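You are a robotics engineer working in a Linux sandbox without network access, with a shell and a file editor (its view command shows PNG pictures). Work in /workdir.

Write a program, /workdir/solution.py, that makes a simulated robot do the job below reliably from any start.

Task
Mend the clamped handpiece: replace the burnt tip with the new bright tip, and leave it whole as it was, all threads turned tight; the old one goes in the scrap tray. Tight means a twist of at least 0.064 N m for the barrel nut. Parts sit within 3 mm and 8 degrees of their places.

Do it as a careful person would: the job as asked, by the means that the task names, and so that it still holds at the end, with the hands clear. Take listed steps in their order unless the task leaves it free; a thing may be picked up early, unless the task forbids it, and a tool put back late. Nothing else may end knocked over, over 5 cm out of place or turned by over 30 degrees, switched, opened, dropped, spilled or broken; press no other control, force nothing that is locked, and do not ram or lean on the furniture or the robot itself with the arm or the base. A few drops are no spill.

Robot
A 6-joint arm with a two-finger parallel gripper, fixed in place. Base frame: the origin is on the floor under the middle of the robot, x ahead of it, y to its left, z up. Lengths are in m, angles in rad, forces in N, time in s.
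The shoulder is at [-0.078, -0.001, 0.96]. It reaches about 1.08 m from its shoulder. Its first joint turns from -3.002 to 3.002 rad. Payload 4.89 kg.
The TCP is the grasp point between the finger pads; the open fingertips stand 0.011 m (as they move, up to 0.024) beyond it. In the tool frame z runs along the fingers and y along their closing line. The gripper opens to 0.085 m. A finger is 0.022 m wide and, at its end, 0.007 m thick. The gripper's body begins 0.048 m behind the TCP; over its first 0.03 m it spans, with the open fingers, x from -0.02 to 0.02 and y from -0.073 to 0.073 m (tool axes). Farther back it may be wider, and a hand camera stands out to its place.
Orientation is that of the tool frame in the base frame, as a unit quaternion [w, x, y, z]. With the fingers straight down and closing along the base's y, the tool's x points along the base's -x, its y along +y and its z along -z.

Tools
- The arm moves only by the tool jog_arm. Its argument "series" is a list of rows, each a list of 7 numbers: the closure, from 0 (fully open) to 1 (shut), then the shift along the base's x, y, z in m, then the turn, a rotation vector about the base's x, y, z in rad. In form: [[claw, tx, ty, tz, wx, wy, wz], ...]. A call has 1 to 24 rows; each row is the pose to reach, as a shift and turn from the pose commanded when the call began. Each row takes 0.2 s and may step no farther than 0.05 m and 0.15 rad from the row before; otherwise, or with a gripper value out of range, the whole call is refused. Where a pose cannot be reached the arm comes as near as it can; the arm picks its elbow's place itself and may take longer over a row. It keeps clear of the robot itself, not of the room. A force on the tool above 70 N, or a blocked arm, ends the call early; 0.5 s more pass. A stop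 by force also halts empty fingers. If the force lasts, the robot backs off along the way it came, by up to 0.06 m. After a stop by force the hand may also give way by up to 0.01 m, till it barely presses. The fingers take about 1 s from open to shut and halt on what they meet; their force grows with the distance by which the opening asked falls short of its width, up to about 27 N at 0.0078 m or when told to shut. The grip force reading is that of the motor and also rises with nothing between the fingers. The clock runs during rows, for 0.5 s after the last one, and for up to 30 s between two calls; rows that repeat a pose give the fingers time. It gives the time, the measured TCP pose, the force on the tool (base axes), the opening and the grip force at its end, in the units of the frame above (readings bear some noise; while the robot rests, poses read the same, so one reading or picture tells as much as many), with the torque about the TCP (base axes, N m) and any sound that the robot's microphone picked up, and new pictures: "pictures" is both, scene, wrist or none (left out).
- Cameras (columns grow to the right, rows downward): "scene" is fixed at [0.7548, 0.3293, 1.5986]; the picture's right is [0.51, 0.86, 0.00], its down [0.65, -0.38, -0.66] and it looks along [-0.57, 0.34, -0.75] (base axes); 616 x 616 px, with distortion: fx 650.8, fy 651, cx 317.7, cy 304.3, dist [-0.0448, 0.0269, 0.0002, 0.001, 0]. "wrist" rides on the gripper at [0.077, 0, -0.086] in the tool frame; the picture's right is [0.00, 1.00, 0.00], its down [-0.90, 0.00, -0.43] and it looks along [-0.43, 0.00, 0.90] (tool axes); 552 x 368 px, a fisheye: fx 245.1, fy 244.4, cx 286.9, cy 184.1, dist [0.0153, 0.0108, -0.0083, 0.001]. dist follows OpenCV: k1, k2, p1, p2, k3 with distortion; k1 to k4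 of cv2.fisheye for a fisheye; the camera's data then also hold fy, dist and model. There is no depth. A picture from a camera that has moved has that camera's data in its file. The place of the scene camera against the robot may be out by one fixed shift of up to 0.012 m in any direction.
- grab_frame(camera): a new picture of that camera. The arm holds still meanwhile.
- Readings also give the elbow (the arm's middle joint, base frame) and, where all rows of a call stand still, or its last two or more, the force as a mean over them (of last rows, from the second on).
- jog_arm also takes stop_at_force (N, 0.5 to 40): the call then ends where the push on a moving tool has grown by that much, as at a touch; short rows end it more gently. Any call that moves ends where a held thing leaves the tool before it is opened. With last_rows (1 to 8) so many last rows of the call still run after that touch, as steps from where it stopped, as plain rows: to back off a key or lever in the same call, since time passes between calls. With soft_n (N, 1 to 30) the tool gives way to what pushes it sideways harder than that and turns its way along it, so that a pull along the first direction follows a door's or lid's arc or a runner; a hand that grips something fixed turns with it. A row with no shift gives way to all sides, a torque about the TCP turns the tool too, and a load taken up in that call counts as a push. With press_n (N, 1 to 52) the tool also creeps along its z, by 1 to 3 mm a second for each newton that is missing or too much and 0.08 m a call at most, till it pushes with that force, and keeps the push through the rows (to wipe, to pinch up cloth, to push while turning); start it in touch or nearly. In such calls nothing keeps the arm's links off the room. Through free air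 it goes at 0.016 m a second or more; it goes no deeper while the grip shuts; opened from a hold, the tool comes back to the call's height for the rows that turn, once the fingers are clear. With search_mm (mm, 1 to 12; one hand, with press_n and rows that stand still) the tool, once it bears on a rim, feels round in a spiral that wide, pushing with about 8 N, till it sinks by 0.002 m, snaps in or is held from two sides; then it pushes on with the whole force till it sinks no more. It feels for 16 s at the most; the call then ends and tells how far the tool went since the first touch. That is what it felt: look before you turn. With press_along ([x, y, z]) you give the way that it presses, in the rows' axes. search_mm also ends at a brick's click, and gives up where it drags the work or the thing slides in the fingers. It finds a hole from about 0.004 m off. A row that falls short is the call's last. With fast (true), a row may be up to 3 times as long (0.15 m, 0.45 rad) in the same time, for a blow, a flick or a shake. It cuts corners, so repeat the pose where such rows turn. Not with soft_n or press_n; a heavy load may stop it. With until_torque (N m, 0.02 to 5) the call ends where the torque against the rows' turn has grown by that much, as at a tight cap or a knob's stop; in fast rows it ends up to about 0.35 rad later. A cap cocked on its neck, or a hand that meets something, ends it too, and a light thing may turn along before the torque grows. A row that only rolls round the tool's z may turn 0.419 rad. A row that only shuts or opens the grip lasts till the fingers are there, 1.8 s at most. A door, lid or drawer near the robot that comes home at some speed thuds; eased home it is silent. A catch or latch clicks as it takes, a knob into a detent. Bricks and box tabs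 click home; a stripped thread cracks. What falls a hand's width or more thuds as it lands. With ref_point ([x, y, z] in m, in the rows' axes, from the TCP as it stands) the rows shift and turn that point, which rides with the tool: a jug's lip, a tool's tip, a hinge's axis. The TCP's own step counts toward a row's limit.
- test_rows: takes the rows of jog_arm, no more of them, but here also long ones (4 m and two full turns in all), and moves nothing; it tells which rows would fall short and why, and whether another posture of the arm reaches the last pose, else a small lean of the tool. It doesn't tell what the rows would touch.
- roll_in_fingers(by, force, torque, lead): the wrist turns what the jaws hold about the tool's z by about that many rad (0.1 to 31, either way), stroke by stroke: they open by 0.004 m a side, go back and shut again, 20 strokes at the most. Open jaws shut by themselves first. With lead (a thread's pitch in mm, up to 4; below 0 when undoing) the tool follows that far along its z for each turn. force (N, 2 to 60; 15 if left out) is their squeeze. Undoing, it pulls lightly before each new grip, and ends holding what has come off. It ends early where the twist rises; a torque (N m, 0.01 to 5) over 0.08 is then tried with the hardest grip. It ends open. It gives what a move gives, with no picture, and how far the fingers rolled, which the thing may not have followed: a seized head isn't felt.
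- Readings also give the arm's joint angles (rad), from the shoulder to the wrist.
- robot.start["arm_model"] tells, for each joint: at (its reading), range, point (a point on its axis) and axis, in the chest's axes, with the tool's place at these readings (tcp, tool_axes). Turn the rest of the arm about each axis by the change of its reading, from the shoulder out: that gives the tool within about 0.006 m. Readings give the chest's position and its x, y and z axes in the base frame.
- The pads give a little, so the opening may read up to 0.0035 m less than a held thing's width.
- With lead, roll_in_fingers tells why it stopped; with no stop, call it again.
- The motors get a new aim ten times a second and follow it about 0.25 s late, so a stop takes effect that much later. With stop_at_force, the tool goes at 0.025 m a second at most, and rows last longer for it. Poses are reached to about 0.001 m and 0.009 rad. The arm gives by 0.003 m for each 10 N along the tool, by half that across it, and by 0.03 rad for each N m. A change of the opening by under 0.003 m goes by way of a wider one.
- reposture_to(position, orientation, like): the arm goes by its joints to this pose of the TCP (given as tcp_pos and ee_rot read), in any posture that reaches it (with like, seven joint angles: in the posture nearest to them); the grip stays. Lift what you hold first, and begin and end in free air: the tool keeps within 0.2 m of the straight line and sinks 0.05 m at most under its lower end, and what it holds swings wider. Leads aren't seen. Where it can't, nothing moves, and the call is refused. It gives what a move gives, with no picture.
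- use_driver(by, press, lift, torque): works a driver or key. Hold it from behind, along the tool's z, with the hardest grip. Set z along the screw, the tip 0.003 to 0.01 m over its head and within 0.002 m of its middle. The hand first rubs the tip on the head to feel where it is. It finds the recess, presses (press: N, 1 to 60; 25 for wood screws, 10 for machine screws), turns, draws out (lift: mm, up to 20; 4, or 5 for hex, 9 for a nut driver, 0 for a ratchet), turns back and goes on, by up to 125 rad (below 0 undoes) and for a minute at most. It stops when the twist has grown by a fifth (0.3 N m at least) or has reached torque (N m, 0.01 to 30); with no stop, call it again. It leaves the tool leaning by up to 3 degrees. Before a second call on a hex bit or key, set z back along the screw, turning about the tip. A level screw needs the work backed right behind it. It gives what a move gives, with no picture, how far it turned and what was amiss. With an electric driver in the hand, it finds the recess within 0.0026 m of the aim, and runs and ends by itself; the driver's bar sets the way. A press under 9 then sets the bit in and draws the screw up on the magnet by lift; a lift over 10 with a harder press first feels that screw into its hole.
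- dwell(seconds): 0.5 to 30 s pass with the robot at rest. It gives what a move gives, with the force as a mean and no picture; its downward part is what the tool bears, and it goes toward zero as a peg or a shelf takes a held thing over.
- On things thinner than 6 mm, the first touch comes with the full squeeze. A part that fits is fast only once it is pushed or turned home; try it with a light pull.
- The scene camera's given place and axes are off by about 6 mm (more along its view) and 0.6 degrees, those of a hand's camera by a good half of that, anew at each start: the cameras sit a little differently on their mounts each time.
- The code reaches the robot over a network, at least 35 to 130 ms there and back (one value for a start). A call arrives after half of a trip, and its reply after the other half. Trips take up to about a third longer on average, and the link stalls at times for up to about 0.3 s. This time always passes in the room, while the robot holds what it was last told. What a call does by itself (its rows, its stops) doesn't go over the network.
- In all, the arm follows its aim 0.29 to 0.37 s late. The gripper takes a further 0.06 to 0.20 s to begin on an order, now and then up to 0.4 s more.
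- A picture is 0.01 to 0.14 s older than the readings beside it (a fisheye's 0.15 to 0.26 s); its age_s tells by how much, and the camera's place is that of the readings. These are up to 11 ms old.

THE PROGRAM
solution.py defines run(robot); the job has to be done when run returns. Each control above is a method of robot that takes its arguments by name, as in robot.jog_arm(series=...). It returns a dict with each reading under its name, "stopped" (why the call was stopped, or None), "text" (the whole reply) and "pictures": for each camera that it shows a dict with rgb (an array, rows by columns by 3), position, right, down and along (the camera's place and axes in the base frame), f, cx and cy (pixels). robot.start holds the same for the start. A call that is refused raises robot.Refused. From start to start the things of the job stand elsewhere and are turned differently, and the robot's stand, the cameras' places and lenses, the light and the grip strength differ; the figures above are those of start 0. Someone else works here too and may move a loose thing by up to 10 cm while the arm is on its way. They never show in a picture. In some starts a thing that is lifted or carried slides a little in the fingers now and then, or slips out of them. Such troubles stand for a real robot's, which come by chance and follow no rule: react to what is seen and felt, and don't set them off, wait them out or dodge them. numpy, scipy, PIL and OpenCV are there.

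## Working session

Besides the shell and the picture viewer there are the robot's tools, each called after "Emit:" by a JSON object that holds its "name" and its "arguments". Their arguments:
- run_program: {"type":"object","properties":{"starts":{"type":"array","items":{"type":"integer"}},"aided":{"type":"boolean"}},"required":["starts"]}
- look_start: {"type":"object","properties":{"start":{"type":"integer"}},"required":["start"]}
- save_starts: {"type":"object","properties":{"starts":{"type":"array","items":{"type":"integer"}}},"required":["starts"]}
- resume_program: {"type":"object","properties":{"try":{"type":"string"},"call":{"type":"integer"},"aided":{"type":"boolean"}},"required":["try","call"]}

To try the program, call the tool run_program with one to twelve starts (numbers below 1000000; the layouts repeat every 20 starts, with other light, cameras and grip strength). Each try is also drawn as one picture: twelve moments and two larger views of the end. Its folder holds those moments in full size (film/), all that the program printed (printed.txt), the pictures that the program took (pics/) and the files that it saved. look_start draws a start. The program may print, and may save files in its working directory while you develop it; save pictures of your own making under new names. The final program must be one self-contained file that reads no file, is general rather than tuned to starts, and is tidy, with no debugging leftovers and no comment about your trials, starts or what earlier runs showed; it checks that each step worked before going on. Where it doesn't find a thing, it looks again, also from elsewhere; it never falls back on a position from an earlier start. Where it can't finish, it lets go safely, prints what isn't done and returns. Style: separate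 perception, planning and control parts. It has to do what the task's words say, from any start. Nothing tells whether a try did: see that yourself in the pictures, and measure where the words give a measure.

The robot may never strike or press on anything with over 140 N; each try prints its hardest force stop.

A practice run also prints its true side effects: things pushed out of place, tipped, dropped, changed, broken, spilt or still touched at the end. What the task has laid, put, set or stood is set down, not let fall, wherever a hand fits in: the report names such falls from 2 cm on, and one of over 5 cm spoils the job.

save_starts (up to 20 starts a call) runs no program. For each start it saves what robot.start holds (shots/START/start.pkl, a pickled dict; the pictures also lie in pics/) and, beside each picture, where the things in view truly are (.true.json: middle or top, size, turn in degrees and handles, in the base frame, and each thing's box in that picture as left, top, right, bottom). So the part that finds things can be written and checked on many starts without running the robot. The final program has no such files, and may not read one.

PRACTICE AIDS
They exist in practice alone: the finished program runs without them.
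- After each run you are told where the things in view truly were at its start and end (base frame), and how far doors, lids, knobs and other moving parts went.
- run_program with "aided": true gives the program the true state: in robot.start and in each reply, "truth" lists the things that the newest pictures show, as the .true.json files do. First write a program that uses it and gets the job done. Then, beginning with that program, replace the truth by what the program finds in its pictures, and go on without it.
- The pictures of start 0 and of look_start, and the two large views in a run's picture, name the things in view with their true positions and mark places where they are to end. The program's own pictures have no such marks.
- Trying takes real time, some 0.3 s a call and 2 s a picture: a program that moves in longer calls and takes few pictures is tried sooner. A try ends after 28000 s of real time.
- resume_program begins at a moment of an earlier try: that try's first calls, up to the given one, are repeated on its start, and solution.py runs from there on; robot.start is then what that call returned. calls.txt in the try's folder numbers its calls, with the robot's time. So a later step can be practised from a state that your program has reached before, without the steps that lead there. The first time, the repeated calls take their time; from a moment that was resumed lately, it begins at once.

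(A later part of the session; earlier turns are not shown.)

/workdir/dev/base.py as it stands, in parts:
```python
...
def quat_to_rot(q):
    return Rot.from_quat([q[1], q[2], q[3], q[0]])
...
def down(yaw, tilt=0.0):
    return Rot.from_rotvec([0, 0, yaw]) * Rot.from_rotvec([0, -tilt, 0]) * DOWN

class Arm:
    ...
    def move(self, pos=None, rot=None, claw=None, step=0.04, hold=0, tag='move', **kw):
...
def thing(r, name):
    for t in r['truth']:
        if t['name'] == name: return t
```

Emit:
{"name": "run_program", "arguments": {"starts": [2], "aided": true}}

```text
start 2: the program ran to its end; ended at 70 s after 55 calls; force stops 0; side effects: none; picture: runs/003_start2/film.png
truly, at the start (base frame, m): bright tip middle [0.734, 0.037, 0.79], turned 0.0 degrees; barrel nut middle [0.72, 0.19, 0.913], turned 0.0 degrees; burnt tip middle [0.72, 0.19, 0.931], turned 0.0 degrees; scrap top [0.804, 0.176, 0.764], turned -100.0 degrees
truly, at the end (base frame, m): bright tip middle [0.734, 0.037, 0.79], turned 0.0 degrees; barrel nut middle [0.72, 0.19, 0.913], turned 0.0 degrees; burnt tip middle [0.72, 0.19, 0.931], turned 0.0 degrees; scrap top [0.804, 0.176, 0.764], turned -100.0 degrees; scrap tray middle [0.804, 0.176, 0.769], turned -100.0 degrees; charger plug middle [0.7, 0.345, 0.802], turned 180.0 degrees; tip rack middle [0.712, 0.037, 0.77], turned 0.0 degrees; dead board middle [0.83, 0.32, 0.761], turned -174.0 degrees; donor board middle [0.9, 0.32, 0.761], turned -177.0 degrees; charger cord middle [0.833, 0.454, 0.78]; white usb-a plug middle [0.938, 0.401, 0.764], turned 153.0 degrees; phone cell middle [1.01, 0.31, 0.763], turned 176.0 degrees; cleaning rag middle [0.974, 0.452, 0.764]; wire offcut middle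 [1.023, 0.456, 0.764], turned -180.0 degrees
03] w 0.085 ff 0.1 stop None
   err [ 0.4  1.8 -0.3]
[0, -0.002, 0] | t 42.2 p [0.7207, 0.1925, 0.9897] q [0.004, 1.0, 0.004, 0.001] F [0.5, 0.0, 0.6] T [-0.02, -0.04, -0.02] w 0.085 ff 0.0 stop None
   err [-0.3  2.  -0.3]
[0, 0, -0.002] | t 43.5 p [0.7206, 0.1925, 0.9875] q [0.004, 1.0, 0.004, 0.001] F [0.0, -0.2, 0.3] T [0.02, 0.0, 0.02] w 0.085 ff 0.0 stop None
   err [-0.4  2.  -0.5]
[0, 0, -0.002] | t 44.8 p [0.7213, 0.193, 0.9858] q [0.004, 1.0, 0.004, 0.001] F [0.1, -0.2, 0.4] T [0.0, 0.01, 0.0] w 0.085 ff 0.0 stop None
   err [ 0.3  2.5 -0.2]
[0, 0, -0.005] | t 46.1 p [0.7214, 0.1932, 0.9808] q [0.004, 1.0, 0.004, 0.001] F [0.0, 0.3, -0.4] T [-0.02, 0.0, 0.0] w 0.085 ff 0.0 stop None
   err [ 0.4  2.7 -0.2]
[0, 0, -0.005] | t 47.5 p [0.7206, 0.194, 0.9757] q [0.004, 1.0, 0.004, 0.001] F [0.1, -0.6, 0.0] T [0.0, -0.03, 0.02] w 0.085 ff 0.0 stop None
   err [-0.4  3.5 -0.3]
[0, 0, -0.01] | t 48.8 p [0.7215, 0.1943, 0.9661] q [0.004, 1.0, 0.004, 0.001] F [-0.1, 0.3, 0.5] T [0.04, 0.01, 0.0] w 0.085 ff 0.1 stop None
   err [0.5 3.8 0.1]
[0, 0, -0.01] | t 50.1 p [0.7215, 0.1946, 0.9555] q [0.004, 1.0, 0.004, 0.001] F [-0.4, -0.4, -0.3] T [-0.01, 0.01, -0.01] w 0.085 ff 0.1 stop None
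   err [ 0.5  4.1 -0.5]
move | t 51.6 p [0.721, 0.1952, 0.9866] q [0.004, 1.0, 0.004, 0.001] F [-0.9, -0.2, -0.6] T [0.02, -0.01, 0.04] w 0.085 ff 0.1 stop None
   err [0.  4.7 0.6]
move | t 53.0 p [0.7194, 0.1953, 0.9561] q [0.004, 1.0, 0.004, 0.001] F [-0.2, 0.3, -1.0] T [0.0, 0.01, -0.01] w 0.085 ff 0.0 stop None
   err [-1.6  4.8  0.1]
move | t 54.5 p [0.7217, 0.1945, 0.986] q [0.004, 1.0, 0.004, 0.001] F [0.4, -0.5, -0.2] T [0.01, 0.02, 0.0] w 0.085 ff 0.1 stop None
   err [0.7 4.  0. ]
move | t 55.9 p [0.7204, 0.1959, 0.954] q [0.004, 1.0, 0.004, 0.001] F [0.2, 0.5, 0.2] T [-0.01, -0.01, -0.02] w 0.085 ff 0.0 stop None
   err [-0.6  5.4 -2. ]
move | t 59.4 p [0.7208, 0.193, 0.9849] q [0.004, 1.0, 0.004, 0.001] F [-0.5, 0.1, 0.5] T [0.03, 0.0, 0.01] w 0.085 ff 0.0 stop None
   err [-0.2  2.5 -1.1]
move | t 62.8 p [0.7219, 0.1942, 0.9561] q [0.004, 1.0, 0.004, 0.001] F [0.6, -0.4, -0.1] T [0.02, -0.02, 0.01] w 0.085 ff 0.1 stop None
   err [0.9 3.7 0.1]
move | t 66.3 p [0.7213, 0.1933, 0.9848] q [0.004, 1.0, 0.004, 0.001] F [-0.5, 0.1, -0.1] T [0.01, -0.02, -0.01] w 0.085 ff 0.2 stop None
   err [ 0.3  2.8 -1.2]
move | t 69.7 p [0.7219, 0.1937, 0.9555] q [0.004, 1.0, 0.004, 0.001] F [-0.4, -0.3, -0.6] T [0.01, 0.0, 0.05] w 0.085 ff 0.0 stop None
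   err [ 0.9  3.2 -0.5]
```

```bash
cd /workdir; cat runs/003*/printed.txt | cut -c1-110
```

```text
move | t 3.1 p [0.7183, 0.1908, 1.1024] q [-0.001, 0.0, 1.0, -0.002] F [-0.2, -0.1, 0.0] T [-0.03, 0.01, 0.01]
move | t 4.8 p [0.7203, 0.1903, 0.9918] q [0.0, 0.0, 1.0, 0.0] F [0.6, 0.0, -0.5] T [0.03, 0.0, 0.0] w 0.085 f
move | t 7.3 p [0.7195, 0.1897, 0.9896] q [0.0, -0.388, 0.922, 0.001] F [-0.5, 0.5, 0.3] T [-0.01, 0.01, -0.02
move | t 9.7 p [0.7199, 0.1899, 0.9907] q [0.0, 0.718, -0.697, -0.001] F [0.5, -0.5, 0.3] T [-0.02, 0.02, -0.0
move | t 12.2 p [0.7202, 0.1896, 0.9903] q [0.001, 0.931, -0.365, 0.0] F [0.3, 0.0, -0.1] T [-0.01, -0.03, 0.0
move | t 14.2 p [0.7193, 0.1906, 0.9904] q [0.002, 1.0, 0.003, -0.001] F [0.8, 0.0, 0.1] T [0.0, -0.01, 0.0] w
move | t 15.2 p [0.7197, 0.192, 0.9908] q [0.002, 1.0, 0.003, -0.001] F [0.6, 0.3, 0.1] T [-0.01, -0.01, 0.02]
move | t 17.6 p [0.7198, 0.192, 0.9897] q [0.001, 0.923, -0.385, -0.001] F [0.4, 0.1, -0.5] T [-0.01, -0.02, 0
move | t 20.0 p [0.7205, 0.1913, 0.9899] q [0.001, -0.699, 0.715, 0.001] F [-0.2, 0.8, -0.8] T [-0.01, 0.0, 0.
move | t 23.5 p [0.7199, 0.1915, 0.9904] q [0.004, 1.0, 0.004, 0.001] F [0.4, -0.2, 0.7] T [0.01, -0.04, -0.01
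repeat
hold | t 24.9 p [0.7198, 0.1915, 0.9906] q [0.004, 1.0, 0.004, 0.001] F [-0.9, -0.5, 0.6] T [-0.01, 0.0, 0.03]
hold | t 26.3 p [0.7198, 0.1915, 0.9906] q [0.004, 1.0, 0.004, 0.001] F [-0.1, -0.7, 0.1] T [0.01, 0.03, 0.02]
hold | t 27.6 p [0.7198, 0.1915, 0.9906] q [0.004, 1.0, 0.004, 0.001] F [-0.3, -0.3, -0.3] T [0.01, -0.01, 0.0
small
[0.0005, 0, 0] | t 28.9 p [0.7206, 0.1924, 0.9896] q [0.004, 1.0, 0.004, 0.001] F [-0.1, -1.1, 0.7] T [-0.03, 
   err [ 0.1  2.4 -0.4]
[0.0005, 0, 0] | t 30.2 p [0.7206, 0.1924, 0.9896] q [0.004, 1.0, 0.004, 0.001] F [0.4, -0.1, -0.6] T [0.0, -0
   err [-0.4  2.4 -0.4]
[0.0005, 0, 0] | t 31.6 p [0.7213, 0.193, 0.9897] q [0.004, 1.0, 0.004, 0.001] F [0.8, -0.5, 0.3] T [0.02, -0.
   err [-0.2  3.  -0.3]
[0, 0.0005, 0] | t 32.9 p [0.7213, 0.193, 0.9897] q [0.004, 1.0, 0.004, 0.001] F [0.2, 0.0, -0.2] T [-0.02, 0.
   err [-0.2  2.5 -0.3]
[0, 0.0005, 0] | t 34.2 p [0.7221, 0.1924, 0.9895] q [0.004, 1.0, 0.004, 0.001] F [0.6, 0.2, 0.7] T [0.01, 0.0
   err [ 0.6  1.4 -0.5]
[0, -0.0005, 0] | t 35.5 p [0.7221, 0.1924, 0.9895] q [0.004, 1.0, 0.004, 0.001] F [0.4, 0.2, -0.1] T [0.01, 0
   err [ 0.6  1.9 -0.5]
[-0.0005, 0, 0] | t 36.9 p [0.7212, 0.1931, 0.9895] q [0.004, 1.0, 0.004, 0.001] F [0.3, 0.1, -0.8] T [-0.02, 
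   err [ 0.2  2.6 -0.5]
[0.002, 0, 0] | t 38.2 p [0.7225, 0.1929, 0.9896] q [0.004, 1.0, 0.004, 0.001] F [0.3, 0.0, -0.1] T [-0.01, -0
   err [-0.5  2.4 -0.4]
[0, 0.002, 0] | t 39.5 p [0.7227, 0.1944, 0.9896] q [0.004, 1.0, 0.004, 0.001] F [0.4, 0.2, 0.1] T [0.0, -0.01
   err [-0.3  1.9 -0.4]
[-0.002, 0, 0] | t 40.8 p [0.7214, 0.1943, 0.9897] q [0.004, 1.0, 0.004, 0.001] F [0.2, 0.3, -0.3] T [-0.04, -
   err [ 0.4  1.8 -0.3]
[0, -0.002, 0] | t 42.2 p [0.7207, 0.1925, 0.9897] q [0.004, 1.0, 0.004, 0.001] F [0.5, 0.0, 0.6] T [-0.02, -0
   err [-0.3  2.  -0.3]
[0, 0, -0.002] | t 43.5 p [0.7206, 0.1925, 0.9875] q [0.004, 1.0, 0.004, 0.001] F [0.0, -0.2, 0.3] T [0.02, 0.
   err [-0.4  2.  -0.5]
[0, 0, -0.002] | t 44.8 p [0.7213, 0.193, 0.9858] q [0.004, 1.0, 0.004, 0.001] F [0.1, -0.2, 0.4] T [0.0, 0.01
   err [ 0.3  2.5 -0.2]
[0, 0, -0.005] | t 46.1 p [0.7214, 0.1932, 0.9808] q [0.004, 1.0, 0.004, 0.001] F [0.0, 0.3, -0.4] T [-0.02, 0
   err [ 0.4  2.7 -0.2]
[0, 0, -0.005] | t 47.5 p [0.7206, 0.194, 0.9757] q [0.004, 1.0, 0.004, 0.001] F [0.1, -0.6, 0.0] T [0.0, -0.0
   err [-0.4  3.5 -0.3]
[0, 0, -0.01] | t 48.8 p [0.7215, 0.1943, 0.9661] q [0.004, 1.0, 0.004, 0.001] F [-0.1, 0.3, 0.5] T [0.04, 0.0
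   err [0.5 3.8 0.1]
[0, 0, -0.01] | t 50.1 p [0.7215, 0.1946, 0.9555] q [0.004, 1.0, 0.004, 0.001] F [-0.4, -0.4, -0.3] T [-0.01, 
   err [ 0.5  4.1 -0.5]
move | t 51.6 p [0.721, 0.1952, 0.9866] q [0.004, 1.0, 0.004, 0.001] F [-0.9, -0.2, -0.6] T [0.02, -0.01, 0.04
   err [0.  4.7 0.6]
move | t 53.0 p [0.7194, 0.1953, 0.9561] q [0.004, 1.0, 0.004, 0.001] F [-0.2, 0.3, -1.0] T [0.0, 0.01, -0.01]
   err [-1.6  4.8  0.1]
move | t 54.5 p [0.7217, 0.1945, 0.986] q [0.004, 1.0, 0.004, 0.001] F [0.4, -0.5, -0.2] T [0.01, 0.02, 0.0] w
   err [0.7 4.  0. ]
move | t 55.9 p [0.7204, 0.1959, 0.954] q [0.004, 1.0, 0.004, 0.001] F [0.2, 0.5, 0.2] T [-0.01, -0.01, -0.02]
   err [-0.6  5.4 -2. ]
move | t 59.4 p [0.7208, 0.193, 0.9849] q [0.004, 1.0, 0.004, 0.001] F [-0.5, 0.1, 0.5] T [0.03, 0.0, 0.01] w 
   err [-0.2  2.5 -1.1]
move | t 62.8 p [0.7219, 0.1942, 0.9561] q [0.004, 1.0, 0.004, 0.001] F [0.6, -0.4, -0.1] T [0.02, -0.02, 0.01
   err [0.9 3.7 0.1]
move | t 66.3 p [0.7213, 0.1933, 0.9848] q [0.004, 1.0, 0.004, 0.001] F [-0.5, 0.1, -0.1] T [0.01, -0.02, -0.0
   err [ 0.3  2.8 -1.2]
move | t 69.7 p [0.7219, 0.1937, 0.9555] q [0.004, 1.0, 0.004, 0.001] F [-0.4, -0.3, -0.6] T [0.01, 0.0, 0.05]
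   err [ 0.9  3.2 -0.5]
```

```bash
cd /workdir; cat > dev/cam.py <<'EOF'
import numpy as np, cv2
from scipy.spatial.transform import Rotation as Rot
def camR(p): 
    M=np.array([p['right'],p['down'],p['along']],float).T
    u,s,vt=np.linalg.svd(M); return u@vt
def proj_cam(p, X):
    X=np.atleast_2d(X); d=p['dist']
    if p['model']=='fisheye':
        r=np.hypot(X[:,0],X[:,1]); th=np.arctan2(r,X[:,2]); t2=th*th
        td=th*(1+t2*(d[0]+t2*(d[1]+t2*(d[2]+t2*d[3]))))
        s=td/np.maximum(r,1e-12); x=X[:,0]*s; y=X[:,1]*s
    else:
        a=X[:,0]/X[:,2]; b=X[:,1]/X[:,2]; r2=a*a+b*b
        g=1+r2*(d[0]+r2*(d[1]+r2*d[4]))
        x=a*g+2*d[2]*a*b+d[3]*(r2+2*a*a); y=b*g+d[2]*(r2+2*b*b)+2*d[3]*a*b
    return np.c_[p['f']*x+p['cx'],p['fy']*y+p['cy']]
def proj(p,X): return proj_cam(p,(np.atleast_2d(X)-p['position'])@camR(p))
def q2r(q): return Rot.from_quat([q[1],q[2],q[3],q[0]])
EOF
cat > /tmp/t.py <<'EOF'
import sys; sys.path.insert(0,'/workdir/dev')
from cam import *
import pickle
from scipy.optimize import least_squares
np.set_printoptions(precision=2,suppress=True,linewidth=150)
L=pickle.load(open('/workdir/runs/003_start2/log.pkl','rb'))
V=[]
for tag,r in L:
    if tag=='shot':
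        p=r['pictures']['wrist']
        R=q2r(last['ee_rot'])
        print(np.array(last['tcp_pos'])*1000, R.inv().apply(p['position']-last['tcp_pos'])*1000, (R.inv()*Rot.from_matrix(camR(p))).as_rotvec()*1000)
        V.append((p,last))
    else: last=r
S=np.array([[.72+a*.026,.19+b*.026,.768] for a in(-1,1) for b in (-1,1)])
obs=[]
for p,l in V:
    g=p['rgb'].astype(float).min(2)
    o=[]
    for u in proj(p,S):
        c=u.copy()
        for it,w in enumerate((9,5,4,4)):
            x0,y0=np.round(c).astype(int)
            P=g[y0-w:y0+w+1,x0-w:x0+w+1]; W=np.clip(P-np.median(P)-15,0,50)
            yy,xx=np.mgrid[y0-w:y0+w+1,x0-w:x0+w+1]
            if W.sum()==0: break
            c=np.array([(W*xx).sum(),(W*yy).sum()])/W.sum()
        o.append(c)
    obs.append(o)
obs=np.array(obs)
def res(x,free):
    out=[]
    for i,(p,l) in enumerate(V):
        R=camR(p); pos=p['position']+R@x[:3]; R=R@Rot.from_rotvec(x[3:6]).as_matrix()
        if free: pos=pos+x[18+3*i:21+3*i]
        out.append((proj_cam(p,(x[6:18].reshape(4,3)-pos)@R)-obs[i]).ravel())
    out.append(x[:3]/.003*.1); out.append(x[3:6]/.006*.1)
    if free: out.append(x[18:]/.001*.1)
    return np.concatenate(out)
for free in (0,1):
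    x=np.r_[np.zeros(6),S.ravel(),np.zeros(3*len(V)*free)]
    s=least_squares(res,x,args=(free,),loss='soft_l1',f_scale=.3,x_scale=1e-3)
    print(s.x[:6]*1000); print(s.x[6:18].reshape(4,3)*1000, s.x[6:18].reshape(4,3).mean(0)*1000); print(s.fun[:8*len(V)].reshape(-1,8))
    if free: print(s.x[18:].reshape(-1,3)*1000)
EOF
python3 /tmp/t.py
```

```text
[720.3 190.3 991.8] [ 76.7  -0.3 -86.3] [-348.28 -348.18 1542.34]
[719.5 189.7 989.6] [ 76.66  -0.04 -86.66] [-348.25 -347.61 1541.51]
[719.9 189.9 990.7] [ 76.81   0.2  -86.61] [-349.21 -347.71 1543.27]
[720.2 189.6 990.3] [ 77.13  -0.08 -86.54] [-350.95 -350.3  1541.1 ]
[719.7 192.  990.8] [ 76.73   0.11 -86.35] [-347.37 -350.14 1543.49]
[719.8 192.  989.7] [ 77.05   0.06 -86.48] [-348.7  -349.95 1542.61]
[720.5 191.3 989.9] [ 76.88   0.26 -86.82] [-348.45 -346.82 1543.23]
[719.9 191.5 990.4] [ 76.88   0.01 -86.65] [-348.04 -350.13 1542.76]
[721.5 194.6 955.5] [ 77.08   0.41 -86.45] [-348.71 -350.54 1543.3 ]
[721.  195.2 986.6] [ 76.68   0.01 -86.55] [-348.63 -350.47 1543.56]
[719.4 195.3 956.1] [ 76.98   0.21 -86.25] [-349.02 -350.47 1543.22]
[721.7 194.5 986. ] [ 76.97   0.51 -86.35] [-348.21 -350.44 1543.29]
[720.4 195.9 954. ] [ 76.88   0.21 -86.65] [-348.47 -350.65 1543.46]
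[720.8 193.  984.9] [ 76.98   0.11 -86.35] [-348.88 -350.38 1543.35]
[721.9 194.2 956.1] [ 76.68   0.2  -86.15] [-348.63 -350.78 1543.55]
[721.3 193.3 984.8] [ 77.08   0.11 -86.35] [-348.74 -350.2  1543.36]
[721.9 193.7 955.5] [ 77.08   0.21 -86.55] [-348.61 -350.85 1543.37]
[-1.8  -0.96 -5.48 -8.23  4.86  8.15]
[[694.35 165.03 772.86]
 [694.52 215.83 773.07]
 [745.04 164.78 772.87]
 [745.12 215.65 773.06]] [719.76 190.32 772.97]
[[  0.29  -0.17   0.52  -0.07   0.19  -0.13   0.46   0.04]
 [ -0.14   0.17   0.16  -0.01  -0.08  -0.13  -4.53 -10.34]
 [ -0.08   0.02  -0.43   0.22  -0.34   0.07  -0.26  -0.19]
 [  0.05   0.06   5.85 -11.73  -0.02   0.19  -0.18   0.17]
 [  0.21   0.15   0.12  -0.11   0.1   -0.03   0.14   0.18]
 [ -0.    -0.18   6.77 -11.23   0.23   0.04   0.26  -0.06]
 [ -0.07  -0.2   -0.38   0.2   -0.06   0.07  -0.12   0.08]
 [ -0.01   0.07   0.16   0.01  -0.17   0.01   0.12   0.04]
 [ -0.05   0.21  -0.19   0.11  -0.02  -0.02   0.02   0.12]
 [ -0.01  -0.34   0.09  -0.08   0.09  -0.09  -0.01  -0.19]
 [ -0.11   0.11  -0.12  -0.01   0.09   0.03  -0.11   0.12]
 [ -0.02   0.13  -0.27   0.2   -0.12   0.19  -0.23  -0.01]
 [  0.19  -0.08  -0.05  -0.17   0.05  -0.13   0.14   0.05]
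 [  0.07   0.03  -0.01   0.18  -0.26   0.19  -0.15   0.27]
 [  0.1   -0.29   0.09  -0.03   0.26  -0.37   0.16  -0.33]
 [ -0.12   0.3    0.05   0.13   0.02   0.16  -0.12  -0.07]
 [ -0.28  -0.06  -0.03   0.11   0.09  -0.08  -0.2    0.05]]
[-0.34  0.76  0.36 11.13  1.76  0.82]
[[693.94 164.04 759.87]
 [693.67 216.01 759.92]
 [745.63 164.04 760.4 ]
 [745.33 216.12 760.11]] [719.64 190.05 760.07]
[[  0.05  -0.01   0.02  -0.04  -0.14  -0.     0.06   0.06]
 [  0.02   0.17   0.55   0.13  -0.     0.02  -4.23  -9.96]
 [  0.06  -0.06  -0.13   0.29  -0.03  -0.01   0.08  -0.15]
 [  0.02   0.05   5.77 -11.47  -0.08   0.07  -0.31   0.21]
 [  0.09   0.11  -0.03  -0.14  -0.04  -0.08  -0.     0.11]
 [ -0.09   0.05   6.52 -10.59  -0.04   0.04  -0.19   0.26]
 [ -0.06  -0.31  -0.19   0.22   0.13  -0.04   0.11   0.09]
 [  0.01   0.09   0.07   0.03  -0.16  -0.05   0.06  -0.05]
 [ -0.01   0.09  -0.12  -0.03  -0.01  -0.07   0.14   0.01]
 [ -0.03  -0.15   0.03   0.11   0.06   0.08  -0.06  -0.05]
 [ -0.06   0.04  -0.05  -0.1    0.12   0.    -0.01   0.05]
 [  0.1   -0.03  -0.09   0.04  -0.01   0.12  -0.    -0.12]
 [  0.12   0.01  -0.15  -0.09  -0.05  -0.03   0.07   0.1 ]
 [  0.2   -0.1    0.04   0.05  -0.14   0.01  -0.07   0.05]
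 [ -0.09  -0.07  -0.03   0.18   0.03  -0.04   0.08  -0.05]
 [ -0.09   0.15   0.1   -0.02   0.03   0.06  -0.04  -0.2 ]
 [ -0.19  -0.07   0.07   0.09   0.16  -0.04  -0.05   0.02]]
[[-0.24  0.18  1.67]
 [ 0.44 -0.25 -1.42]
 [ 0.3  -0.02  0.33]
 [-0.5   0.   -1.07]
 [-0.42 -0.38  0.29]
 [-0.69 -0.1  -2.73]
 [ 0.15 -0.    0.38]
 [-0.54 -0.2  -0.27]
 [ 0.42  0.21  0.26]
 [-0.09 -0.1   0.1 ]
 [ 0.34  0.22  0.02]
 [-0.19  0.16  1.17]
 [ 0.47  0.07 -0.35]
 [-0.53  0.03 -0.09]
 [ 0.88 -0.05  0.31]
 [-0.26 -0.01  0.79]
 [ 0.48  0.24  0.03]]
```

```bash
cd /workdir; cat dev/base.py > solution.py; cat >> solution.py <<'EOF'

def run(robot):
    a = Arm(robot)
    a.note = lambda r, tag='': (setattr(a,'last',r), r)[1]
    nut = np.array(thing(robot.start, 'barrel nut')['centre'])
    p = np.array([nut[0], nut[1], 1.05])
    def e(tag):
        w=(quat_to_rot(a.last['ee_rot'])*a.rot.inv()).as_rotvec()
        print(tag, 'err', np.round((np.array(a.last['tcp_pos'])-a.pos)*1000,1), np.round(w*1000), a.last['joint angles'], a.last['clock'])
    a.move([nut[0], nut[1], 1.1], down(0)); e('first')
    a.move(p, hold=2); e('p')
    for k in range(8): a.move(a.pos+[.0002,0,0]); e('x.2')
    for k in range(8): a.move(a.pos+[0,.0002,0]); e('y.2')
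    for k in range(8): a.move(a.pos+[0,0,-.001]); e('z1')
    for k in range(8): a.move(a.pos+[0,0,-.003]); e('z3')
    for k in range(8): a.move(a.pos+[0,0,.01]); e('z10')
    for k in range(8): a.move(a.pos+[0,0,.03*(-1)**(k+1)]); e('z30')
    for k in range(6): a.move(a.pos+[0,0,.03*(-1)**(k+1)], stop_at_force=5); e('z30 saf')
    for k in range(6): a.move(a.pos+[0,0,.03*(-1)**(k+1)], step=0.002); e('z30 slow')
    for j in range(4):
        a.move(p+[0,0,.03*j], hold=1); e('goto')
        goal = a.pos.copy()
        for k in range(5):
            a.move(a.pos+goal-a.last['tcp_pos']); print('   servo', np.round((np.array(a.last['tcp_pos'])-goal)*1000,1))
    for k in range(3):
        a.last=robot.dwell(seconds=2); e('dwell')
EOF
```

```text
(no output)
```

Emit:
{"name": "run_program", "arguments": {"starts": [2], "aided": true}}

```text
start 2: the program ran to its end; ended at 116 s after 89 calls; force stops 0; side effects: none; picture: runs/004_start2/film.png
truly, at the start (base frame, m): bright tip middle [0.734, 0.037, 0.79], turned 0.0 degrees; barrel nut middle [0.72, 0.19, 0.913], turned 0.0 degrees; burnt tip middle [0.72, 0.19, 0.931], turned 0.0 degrees; scrap top [0.804, 0.176, 0.764], turned -100.0 degrees
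truly, at the end (base frame, m): bright tip middle [0.734, 0.037, 0.79], turned 0.0 degrees; barrel nut middle [0.72, 0.19, 0.913], turned 0.0 degrees; burnt tip middle [0.72, 0.19, 0.931], turned 0.0 degrees; scrap top [0.804, 0.176, 0.764], turned -100.0 degrees; charger plug middle [0.7, 0.345, 0.802], turned 180.0 degrees; scrap tray middle [0.804, 0.176, 0.769], turned -100.0 degrees; tip rack middle [0.712, 0.037, 0.77], turned 0.0 degrees; dead board middle [0.83, 0.32, 0.761], turned -174.0 degrees; donor board middle [0.9, 0.32, 0.761], turned -177.0 degrees
.3 -0.2] [ 0. -2.  0.] [0.084, 0.445, 0.0, 1.136, 1.581, 1.571, 0.084] 47.5
z30 err [ 0.6 -2.2 -0.1] [0. 0. 0.] [0.082, 0.45, 0.0, 1.203, 1.653, 1.571, 0.082] 48.5
z30 err [ 2.1 -0.9 -1.5] [0. 0. 0.] [0.086, 0.452, 0.0, 1.129, 1.581, 1.571, 0.086] 49.5
z30 saf err [ 1.7  0.1 -0.3] [0. 0. 0.] [0.086, 0.454, 0.0, 1.199, 1.653, 1.571, 0.086] 51.4
z30 saf err [ 1.5  1.4 -1.1] [0. 0. 0.] [0.087, 0.452, 0.0, 1.127, 1.58, 1.571, 0.087] 53.3
z30 saf err [ 0.3  1.9 -2.4] [0. 0. 0.] [0.089, 0.454, 0.0, 1.206, 1.658, 1.571, 0.089] 55.2
z30 saf err [-1.2  3.5 -1.7] [0. 0. 0.] [0.091, 0.447, 0.0, 1.138, 1.585, 1.571, 0.091] 57.2
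z30 saf err [-2.3  2.8  0.3] [0. 0. 0.] [0.091, 0.447, 0.0, 1.208, 1.655, 1.571, 0.091] 59.1
z30 saf err [-1.1  2.  -0.8] [0. 0. 0.] [0.089, 0.445, 0.0, 1.136, 1.583, 1.571, 0.089] 61.0
z30 slow err [-0.2 -0.   0.7] [0. 0. 0.] [0.086, 0.45, 0.0, 1.203, 1.653, 1.571, 0.086] 65.0
z30 slow err [-0.2 -0.1  0.3] [0. 0. 0.] [0.086, 0.447, 0.0, 1.133, 1.58, 1.571, 0.086] 68.9
z30 slow err [-0.2 -0.  -1. ] [0. 0. 0.] [0.086, 0.45, 0.0, 1.206, 1.656, 1.571, 0.086] 72.8
z30 slow err [-0.3 -0.   0.4] [0. 0. 0.] [0.086, 0.447, 0.0, 1.133, 1.58, 1.571, 0.086] 76.7
z30 slow err [-0.3  1.3  0.1] [0. 0. 0.] [0.087, 0.45, 0.0, 1.203, 1.655, 1.571, 0.087] 80.7
z30 slow err [-1.2 -1.3  0.8] [0. 0. 0.] [0.084, 0.443, 0.0, 1.136, 1.58, 1.571, 0.084] 84.6
goto err [-1.3 -0.2  0. ] [0. 0. 0.] [0.084, 0.447, 0.0, 1.255, 1.702, 1.571, 0.084] 85.9
   servo [0.1 1.2 0.1]
   servo [ 0.1 -0.4 -0.1]
   servo [ 0.  -0.3 -0.1]
   servo [ 0.1 -0.3 -0.1]
   servo [0.9 0.5 0.1]
goto err [ 0.2 -0.7 -0.8] [0. 0. 0.] [0.084, 0.443, 0.0, 1.187, 1.628, 1.571, 0.084] 91.7
   servo [0.2 0.9 0.1]
   servo [-0.1 -0.3  0.1]
   servo [-0.1 -0.3  0.1]
   servo [-0.7  0.5  0.3]
   servo [ 0.1 -0.5  0.2]
goto err [-1.   1.1 -0.7] [0. 0. 0.] [0.086, 0.44, 0.0, 1.114, 1.553, 1.571, 0.086] 97.5
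   servo [ 0.2 -0.6  0.3]
   servo [1.1 0.3 0.6]
   servo [-0.4  0.1  0.4]
   servo [ 0.3 -0.5 -0.7]
   servo [-0.5  0.2  0.5]
goto err [4.2 0.1 1.7] [0. 0. 0.] [0.084, 0.457, 0.0, 1.005, 1.463, 1.571, 0.084] 103.3
   servo [-1.2 -0.3 -1.3]
   servo [-1.3  1.3  0.4]
   servo [-1.5 -0.2  0.2]
   servo [ 0.8 -0.9  0.5]
   servo [-0.5  0.4 -0.6]
dwell err [0.6 0.4 1. ] [0. 0. 0.] [0.086, 0.445, 0.0, 1.028, 1.475, 1.571, 0.086] 110.5
dwell err [0.6 0.4 1. ] [0. 0. 0.] [0.086, 0.445, 0.0, 1.028, 1.475, 1.571, 0.086] 113.2
dwell err [0.6 0.4 1. ] [0. 0. 0.] [0.086, 0.445, 0.0, 1.028, 1.475, 1.571, 0.086] 115.8
```

```bash
cd /workdir; cat runs/004*/printed.txt | cut -c1-130
```

```text
first err [-1.5  0.8  2.4] [-2.  2.  0.] [0.086, 0.438, 0.0, 1.133, 1.569, 1.573, 0.086] 3.2
p err [-0.7 -0.3  0.3] [0. 0. 0.] [0.084, 0.449, 0.0, 1.251, 1.7, 1.571, 0.084] 4.8
x.2 err [-0.3 -1.   0.4] [0. 0. 0.] [0.082, 0.449, 0.0, 1.251, 1.7, 1.571, 0.082] 5.7
x.2 err [-0.5 -1.   0.4] [0. 0. 0.] [0.082, 0.449, 0.0, 1.251, 1.7, 1.571, 0.082] 6.6
x.2 err [-0.7 -1.1 -0.5] [0. 0. 0.] [0.082, 0.45, 0.0, 1.253, 1.702, 1.571, 0.082] 7.6
x.2 err [-1.  -1.1 -0.4] [0. 0. 0.] [0.082, 0.449, 0.0, 1.253, 1.702, 1.571, 0.082] 8.5
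x.2 err [-0.4 -0.3  0.4] [0. 0. 0.] [0.084, 0.452, 0.0, 1.248, 1.698, 1.571, 0.084] 9.4
x.2 err [-0.5 -0.3  0.3] [0. 0. 0.] [0.084, 0.452, 0.0, 1.248, 1.698, 1.571, 0.084] 10.4
x.2 err [ 0.   0.3 -0.7] [0. 0. 0.] [0.084, 0.454, 0.0, 1.246, 1.7, 1.571, 0.084] 11.3
x.2 err [-0.3  0.2 -0.6] [0. 0. 0.] [0.084, 0.454, 0.0, 1.246, 1.7, 1.571, 0.084] 12.2
y.2 err [-0.3  0.  -0.6] [0. 0. 0.] [0.084, 0.454, 0.0, 1.246, 1.7, 1.571, 0.084] 13.2
y.2 err [ 0.3  0.8 -0.7] [0. 0. 0.] [0.086, 0.456, 0.0, 1.243, 1.698, 1.571, 0.086] 14.1
y.2 err [ 0.3  0.5 -0.6] [0. 0. 0.] [0.086, 0.456, 0.0, 1.243, 1.698, 1.571, 0.086] 15.0
y.2 err [ 0.3  0.3 -0.7] [0. 0. 0.] [0.086, 0.456, 0.0, 1.243, 1.698, 1.571, 0.086] 15.9
y.2 err [ 0.3  0.1 -0.6] [0. 0. 0.] [0.086, 0.456, 0.0, 1.243, 1.698, 1.571, 0.086] 16.9
y.2 err [-0.2  0.7 -0.5] [0. 0. 0.] [0.087, 0.456, 0.0, 1.244, 1.7, 1.571, 0.087] 17.8
y.2 err [-0.9 -0.4  0.6] [0. 0. 0.] [0.086, 0.452, 0.0, 1.246, 1.698, 1.571, 0.086] 18.7
y.2 err [ 0.5 -0.5 -0.8] [0. 0. 0.] [0.086, 0.456, 0.0, 1.243, 1.698, 1.571, 0.086] 19.6
z1 err [ 0.5 -0.7 -0.4] [0. 0. 0.] [0.086, 0.456, 0.0, 1.244, 1.702, 1.571, 0.086] 20.6
z1 err [ 0.5 -0.5 -0.6] [0. 0. 0.] [0.086, 0.457, 0.0, 1.248, 1.703, 1.571, 0.086] 21.5
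z1 err [-0.3  0.2  0.5] [0. 0. 0.] [0.086, 0.456, 0.0, 1.25, 1.705, 1.571, 0.086] 22.4
z1 err [ 0.   0.1 -0.3] [0. 0. 0.] [0.086, 0.456, 0.0, 1.253, 1.709, 1.571, 0.086] 23.4
z1 err [-0.2 -0.  -0.3] [0. 0. 0.] [0.086, 0.457, 0.0, 1.255, 1.71, 1.571, 0.086] 24.3
z1 err [-0.8 -0.5  0.6] [0. 0. 0.] [0.086, 0.454, 0.0, 1.258, 1.712, 1.571, 0.086] 25.2
z1 err [-0.8 -0.7 -0.1] [0. 0. 0.] [0.086, 0.456, 0.0, 1.262, 1.716, 1.571, 0.086] 26.1
z1 err [-0.2  0.2  0.7] [0. 0. 0.] [0.086, 0.457, 0.0, 1.258, 1.716, 1.571, 0.086] 27.1
z3 err [-0.1  0.1 -0.5] [0. 0. 0.] [0.086, 0.459, 0.0, 1.267, 1.724, 1.571, 0.086] 28.0
z3 err [-0.1  0.2  0.7] [0. 0. 0.] [0.086, 0.459, 0.0, 1.271, 1.73, 1.571, 0.086] 28.9
z3 err [-0.8  0.8  0.6] [0. 0. 0.] [0.087, 0.459, 0.0, 1.279, 1.738, 1.571, 0.087] 29.9
z3 err [0.  1.4 0.1] [0. 0. 0.] [0.089, 0.464, 0.0, 1.281, 1.745, 1.571, 0.089] 30.8
z3 err [-0.2  1.4  0.6] [0. 0. 0.] [0.087, 0.464, 0.0, 1.286, 1.751, 1.571, 0.087] 31.7
z3 err [-0.8  0.6  0.5] [0. 0. 0.] [0.087, 0.464, 0.0, 1.297, 1.759, 1.571, 0.087] 32.7
z3 err [0.  1.3 0.4] [0. 0. 0.] [0.089, 0.468, 0.0, 1.299, 1.766, 1.571, 0.089] 33.6
z3 err [-0.1  1.3 -0.9] [0. 0. 0.] [0.087, 0.469, 0.0, 1.307, 1.777, 1.571, 0.087] 34.5
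z10 err [-0.2 -0.2  1.3] [0. 0. 0.] [0.086, 0.463, 0.0, 1.286, 1.749, 1.571, 0.086] 35.5
z10 err [-0.2 -0.4  0.9] [0. 0. 0.] [0.086, 0.457, 0.0, 1.267, 1.726, 1.571, 0.086] 36.4
z10 err [-0.4 -0.4  0.3] [0. 0. 0.] [0.086, 0.454, 0.0, 1.248, 1.703, 1.571, 0.086] 37.3
z10 err [-0.9  0.3 -0.1] [0. 0. 0.] [0.087, 0.45, 0.0, 1.229, 1.681, 1.571, 0.087] 38.2
z10 err [-1.   0.4 -0.7] [0. 0. 0.] [0.087, 0.449, 0.0, 1.208, 1.656, 1.571, 0.087] 39.2
z10 err [-0.2 -0.4  1.4] [0. 0. 0.] [0.086, 0.447, 0.0, 1.18, 1.627, 1.571, 0.086] 40.1
z10 err [-1.4  0.9  0.7] [0. 0. 0.] [0.087, 0.445, 0.0, 1.159, 1.604, 1.571, 0.087] 41.0
z10 err [ 0.  -0.7  0.6] [0. 0. 0.] [0.086, 0.447, 0.0, 1.131, 1.578, 1.571, 0.086] 42.0
z30 err [-0.5  0.2  0.7] [0. 0. 0.] [0.086, 0.449, 0.0, 1.204, 1.653, 1.571, 0.086] 42.9
z30 err [-0.9 -1.7 -0.1] [ 0. -2.  0.] [0.084, 0.443, 0.0, 1.138, 1.581, 1.571, 0.084] 43.8
z30 err [-1.8 -1.2 -1.7] [0. 2. 0.] [0.084, 0.447, 0.0, 1.213, 1.658, 1.571, 0.084] 44.7
z30 err [-1.8 -0.9 -1.9] [ 0. -2.  0.] [0.086, 0.442, 0.0, 1.145, 1.588, 1.571, 0.086] 45.7
z30 err [-0.6 -2.2 -0.3] [0. 2. 0.] [0.084, 0.447, 0.0, 1.21, 1.655, 1.571, 0.084] 46.6
z30 err [ 0.1 -1.3 -0.2] [ 0. -2.  0.] [0.084, 0.445, 0.0, 1.136, 1.581, 1.571, 0.084] 47.5
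z30 err [ 0.6 -2.2 -0.1] [0. 0. 0.] [0.082, 0.45, 0.0, 1.203, 1.653, 1.571, 0.082] 48.5
z30 err [ 2.1 -0.9 -1.5] [0. 0. 0.] [0.086, 0.452, 0.0, 1.129, 1.581, 1.571, 0.086] 49.5
z30 saf err [ 1.7  0.1 -0.3] [0. 0. 0.] [0.086, 0.454, 0.0, 1.199, 1.653, 1.571, 0.086] 51.4
z30 saf err [ 1.5  1.4 -1.1] [0. 0. 0.] [0.087, 0.452, 0.0, 1.127, 1.58, 1.571, 0.087] 53.3
z30 saf err [ 0.3  1.9 -2.4] [0. 0. 0.] [0.089, 0.454, 0.0, 1.206, 1.658, 1.571, 0.089] 55.2
z30 saf err [-1.2  3.5 -1.7] [0. 0. 0.] [0.091, 0.447, 0.0, 1.138, 1.585, 1.571, 0.091] 57.2
z30 saf err [-2.3  2.8  0.3] [0. 0. 0.] [0.091, 0.447, 0.0, 1.208, 1.655, 1.571, 0.091] 59.1
z30 saf err [-1.1  2.  -0.8] [0. 0. 0.] [0.089, 0.445, 0.0, 1.136, 1.583, 1.571, 0.089] 61.0
z30 slow err [-0.2 -0.   0.7] [0. 0. 0.] [0.086, 0.45, 0.0, 1.203, 1.653, 1.571, 0.086] 65.0
z30 slow err [-0.2 -0.1  0.3] [0. 0. 0.] [0.086, 0.447, 0.0, 1.133, 1.58, 1.571, 0.086] 68.9
z30 slow err [-0.2 -0.  -1. ] [0. 0. 0.] [0.086, 0.45, 0.0, 1.206, 1.656, 1.571, 0.086] 72.8
z30 slow err [-0.3 -0.   0.4] [0. 0. 0.] [0.086, 0.447, 0.0, 1.133, 1.58, 1.571, 0.086] 76.7
z30 slow err [-0.3  1.3  0.1] [0. 0. 0.] [0.087, 0.45, 0.0, 1.203, 1.655, 1.571, 0.087] 80.7
z30 slow err [-1.2 -1.3  0.8] [0. 0. 0.] [0.084, 0.443, 0.0, 1.136, 1.58, 1.571, 0.084] 84.6
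goto err [-1.3 -0.2  0. ] [0. 0. 0.] [0.084, 0.447, 0.0, 1.255, 1.702, 1.571, 0.084] 85.9
   servo [0.1 1.2 0.1]
   servo [ 0.1 -0.4 -0.1]
   servo [ 0.  -0.3 -0.1]
   servo [ 0.1 -0.3 -0.1]
   servo [0.9 0.5 0.1]
goto err [ 0.2 -0.7 -0.8] [0. 0. 0.] [0.084, 0.443, 0.0, 1.187, 1.628, 1.571, 0.084] 91.7
   servo [0.2 0.9 0.1]
   servo [-0.1 -0.3  0.1]
   servo [-0.1 -0.3  0.1]
   servo [-0.7  0.5  0.3]
   servo [ 0.1 -0.5  0.2]
goto err [-1.   1.1 -0.7] [0. 0. 0.] [0.086, 0.44, 0.0, 1.114, 1.553, 1.571, 0.086] 97.5
   servo [ 0.2 -0.6  0.3]
   servo [1.1 0.3 0.6]
   servo [-0.4  0.1  0.4]
   servo [ 0.3 -0.5 -0.7]
   servo [-0.5  0.2  0.5]
goto err [4.2 0.1 1.7] [0. 0. 0.] [0.084, 0.457, 0.0, 1.005, 1.463, 1.571, 0.084] 103.3
   servo [-1.2 -0.3 -1.3]
   servo [-1.3  1.3  0.4]
   servo [-1.5 -0.2  0.2]
   servo [ 0.8 -0.9  0.5]
   servo [-0.5  0.4 -0.6]
dwell err [0.6 0.4 1. ] [0. 0. 0.] [0.086, 0.445, 0.0, 1.028, 1.475, 1.571, 0.086] 110.5
dwell err [0.6 0.4 1. ] [0. 0. 0.] [0.086, 0.445, 0.0, 1.028, 1.475, 1.571, 0.086] 113.2
dwell err [0.6 0.4 1. ] [0. 0. 0.] [0.086, 0.445, 0.0, 1.028, 1.475, 1.571, 0.086] 115.8
```

```bash
cd /workdir; cat > dev/base.py <<'EOF'
import numpy as np, pickle
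from scipy.spatial.transform import Rotation as Rot
np.set_printoptions(precision=4, suppress=True)
def quat_to_rot(q):
    return Rot.from_quat([q[1], q[2], q[3], q[0]])
DOWN = Rot.from_quat([0, 1, 0, 0])
def down(yaw, tilt=0.0):
    return Rot.from_rotvec([0, 0, yaw]) * Rot.from_rotvec([0, -tilt, 0]) * DOWN
SKIP = ('clock', 'tcp_pos', 'ee_rot', 'wrist_force', 'torque', 'gripper_width', 'finger_force', 'joint angles', 'elbow', 'chest', 'joints allow', 'mean force')
class Arm:
    def __init__(self, robot, claw=0.0):
        self.robot = robot
        self.last = robot.start
        self.claw = claw
        self.log = []
    pos = property(lambda s: np.array(s.last['tcp_pos'], float))
    rot = property(lambda s: quat_to_rot(s.last['ee_rot']))
    def note(self, r, tag=''):
        self.last = r
        self.log.append((tag, r))
        print(tag, r.get('clock'), 'p', r.get('tcp_pos'), 'q', r.get('ee_rot'), 'F', r.get('mean force', r.get('wrist_force')), 'T', r.get('torque'), 'w', r.get('gripper_width'), r.get('finger_force'), *[l for l in r['text'].split('\n') if not l.startswith(SKIP)])
        return r
    def jog(self, rows, tag='jog', **kw):
        return self.note(self.robot.jog_arm(series=[[float(x) for x in row] for row in rows], **kw), tag)
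    def move(self, pos=None, rot=None, claw=None, step=0.04, hold=0, tag='move', **kw):
        pos = self.pos if pos is None else np.array(pos, float)
        if claw is not None: self.claw = claw
        while True:
            d = pos - self.pos
            w = (rot * self.rot.inv()).as_rotvec() if rot is not None else np.zeros(3)
            n = max(1, int(np.ceil(max(np.linalg.norm(d) / step, np.linalg.norm(w) / 0.14))))
            m = min(n, 24 - hold)
            rows = [[self.claw, *(d * k / n), *(w * k / n)] for k in range(1, m + 1)]
            if m == n: rows += [rows[-1]] * hold
            r = self.jog(rows, tag, **kw)
            if r['stopped'] or m == n: return r
    def servo(self, pos, rot=None, tol=0.0005, tries=6):
        for k in range(tries):
            self.move(pos, rot, tag='servo')
            e = self.pos - pos
            if np.hypot(*e[:2]) < tol and abs(e[2]) < 0.001: break
    def grip(self, claw, hold=2):
        self.claw = claw
        return self.jog([[claw, 0, 0, 0, 0, 0, 0]] * (1 + hold), 'grip')
    def shot(self, cam='wrist', tag='shot'):
        r = self.robot.grab_frame(camera=cam)
        self.log.append((tag, r))
        if 'truth' in r: print('   truth', [(t['name'], t['centre'], t['yaw'], t['tilt']) for t in r['truth'] if t['name'] in ('barrel nut', 'burnt tip', 'bright tip')])
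        return r
    def save(self):
        pickle.dump(self.log, open('log.pkl', 'wb'))
def thing(r, name):
    for t in r['truth']:
        if t['name'] == name: return t
EOF
cat dev/base.py > solution.py; cat >> solution.py <<'EOF'

def run(robot):
    a = Arm(robot)
    nut = np.array(thing(robot.start, 'barrel nut')['centre'])
    x, y = nut[:2]
    a.move([x, y, 1.05], down(0), claw=0.5)
    a.servo([x, y, 0.99], down(0))
    a.servo([x, y, 0.913], down(0))
    a.shot()
    a.grip(1.0); a.shot()
    for k in range(3):
        r = a.note(robot.roll_in_fingers(by=-12.5, force=20, lead=-1.0), 'roll')
        print(r['text'])
        a.shot()
        if r['gripper_width'] < 0.02: break
    a.save()
EOF
```

```text
(no output)
```

Emit:
{"name": "run_program", "arguments": {"starts": [2], "aided": true}}

```text
start 2: the program ran to its end; ended at 202 s after 15 calls; force stops 0; side effects: none; picture: runs/005_start2/film.png
truly, at the start (base frame, m): bright tip middle [0.734, 0.037, 0.79], turned 0.0 degrees; barrel nut middle [0.72, 0.19, 0.913], turned 0.0 degrees; burnt tip middle [0.72, 0.19, 0.931], turned 0.0 degrees; scrap top [0.804, 0.176, 0.764], turned -100.0 degrees
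truly, at the end (base frame, m): bright tip middle [0.734, 0.037, 0.79], turned 0.0 degrees; barrel nut middle [0.72, 0.19, 0.917], turned -12.0 degrees; burnt tip middle [0.72, 0.19, 0.931], turned 0.0 degrees; scrap top [0.804, 0.176, 0.764], turned -100.0 degrees; scrap tray middle [0.804, 0.176, 0.769], turned -100.0 degrees; charger plug middle [0.7, 0.345, 0.802], turned 180.0 degrees; tip rack middle [0.712, 0.037, 0.77], turned 0.0 degrees; dead board middle [0.83, 0.32, 0.761], turned -174.0 degrees; donor board middle [0.9, 0.32, 0.761], turned -177.0 degrees; charger cord middle [0.833, 0.454, 0.78]; white usb-a plug middle [0.938, 0.401, 0.764], turned 153.0 degrees; cleaning rag middle [0.974, 0.452, 0.764]; wire offcut middle [1.023, 0.456, 0.764], turned -180.0 degrees
.4 p [0.7202, 0.19, 0.9132] q [0.0, 0.0, 1.0, 0.001] F [0.07, 1.05, 0.1] T [0.05, 0.02, 0.02] w 0.0173 27.8
   truth [('bright tip', [0.734, 0.037, 0.79], 0.0, 0), ('barrel nut', [0.72, 0.19, 0.913], 0.0, 0), ('burnt tip', [0.72, 0.19, 0.931], 0.0, 0)]
roll 74.1 p [0.7199, 0.1902, 0.9154] q [0.001, 0.033, 0.999, -0.004] F [-0.17, 0.1, 0.1] T [-0.01, 0.03, -0.03] w 0.0265 0.0 fingers rolled: -12.497 strokes: 6
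clock: 74.1
tcp_pos: [0.7199, 0.1902, 0.9154]
ee_rot: [0.001, 0.033, 0.999, -0.004]
wrist_force: [0.3, 0.0, 0.2]
mean force: [-0.17, 0.1, 0.1]
torque: [-0.01, 0.03, -0.03]
gripper_width: 0.0265
finger_force: 0.0
joint angles: [0.087, 0.543, 0.0, 1.468, 2.009, 1.58, 0.154]
elbow: [0.2751, 0.0252, 1.3221]
chest position: [-0.0001, 0.0, 0.96]
chest axes: [[1.0, 0.0, 0.0], [0.0, 1.0, 0.0], [0.0, 0.0, 1.0]]
fingers rolled: -12.497
strokes: 6
   truth [('bright tip', [0.734, 0.037, 0.79], 0.0, 0), ('barrel nut', [0.72, 0.19, 0.914], -4.0, 0), ('burnt tip', [0.72, 0.19, 0.931], 0.0, 0)]
roll 138.0 p [0.7203, 0.1902, 0.9173] q [-0.002, 0.066, 0.998, -0.006] F [0.0, -0.08, -0.11] T [0.02, 0.01, 0.02] w 0.0265 0.2 fingers rolled: -12.497 strokes: 6
clock: 138.0
tcp_pos: [0.7203, 0.1902, 0.9173]
ee_rot: [-0.002, 0.066, 0.998, -0.006]
wrist_force: [0.9, 0.6, 0.3]
mean force: [0.0, -0.08, -0.11]
torque: [0.02, 0.01, 0.02]
gripper_width: 0.0265
finger_force: 0.2
joint angles: [0.089, 0.543, 0.0, 1.459, 1.997, 1.581, 0.222]
elbow: [0.2751, 0.0252, 1.3221]
chest position: [-0.0001, 0.0, 0.96]
chest axes: [[1.0, 0.0, 0.0], [0.0, 1.0, 0.0], [0.0, 0.0, 1.0]]
fingers rolled: -12.497
strokes: 6
   truth [('bright tip', [0.734, 0.037, 0.79], 0.0, 0), ('barrel nut', [0.72, 0.19, 0.915], -8.0, 0), ('burnt tip', [0.72, 0.19, 0.931], 0.0, 0)]
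roll 202.0 p [0.7204, 0.1904, 0.9192] q [-0.007, 0.1, 0.995, -0.008] F [0.11, -0.08, -0.12] T [0.0, 0.02, 0.0] w 0.0265 0.0 fingers rolled: -12.497 strokes: 6
clock: 202.0
tcp_pos: [0.7204, 0.1904, 0.9192]
ee_rot: [-0.007, 0.1, 0.995, -0.008]
wrist_force: [-0.5, 0.3, -0.3]
mean force: [0.11, -0.08, -0.12]
torque: [0.0, 0.02, 0.0]
gripper_width: 0.0265
finger_force: 0.0
joint angles: [0.089, 0.546, 0.0, 1.445, 1.976, 1.585, 0.29]
elbow: [0.2802, 0.0285, 1.3205]
chest position: [-0.0001, 0.0, 0.96]
chest axes: [[1.0, 0.0, 0.0], [0.0, 1.0, 0.0], [0.0, 0.0, 1.0]]
fingers rolled: -12.497
strokes: 6
   truth [('bright tip', [0.734, 0.037, 0.79], 0.0, 0), ('barrel nut', [0.72, 0.19, 0.917], -12.0, 0), ('burnt tip', [0.72, 0.19, 0.931], 0.0, 0)]
```

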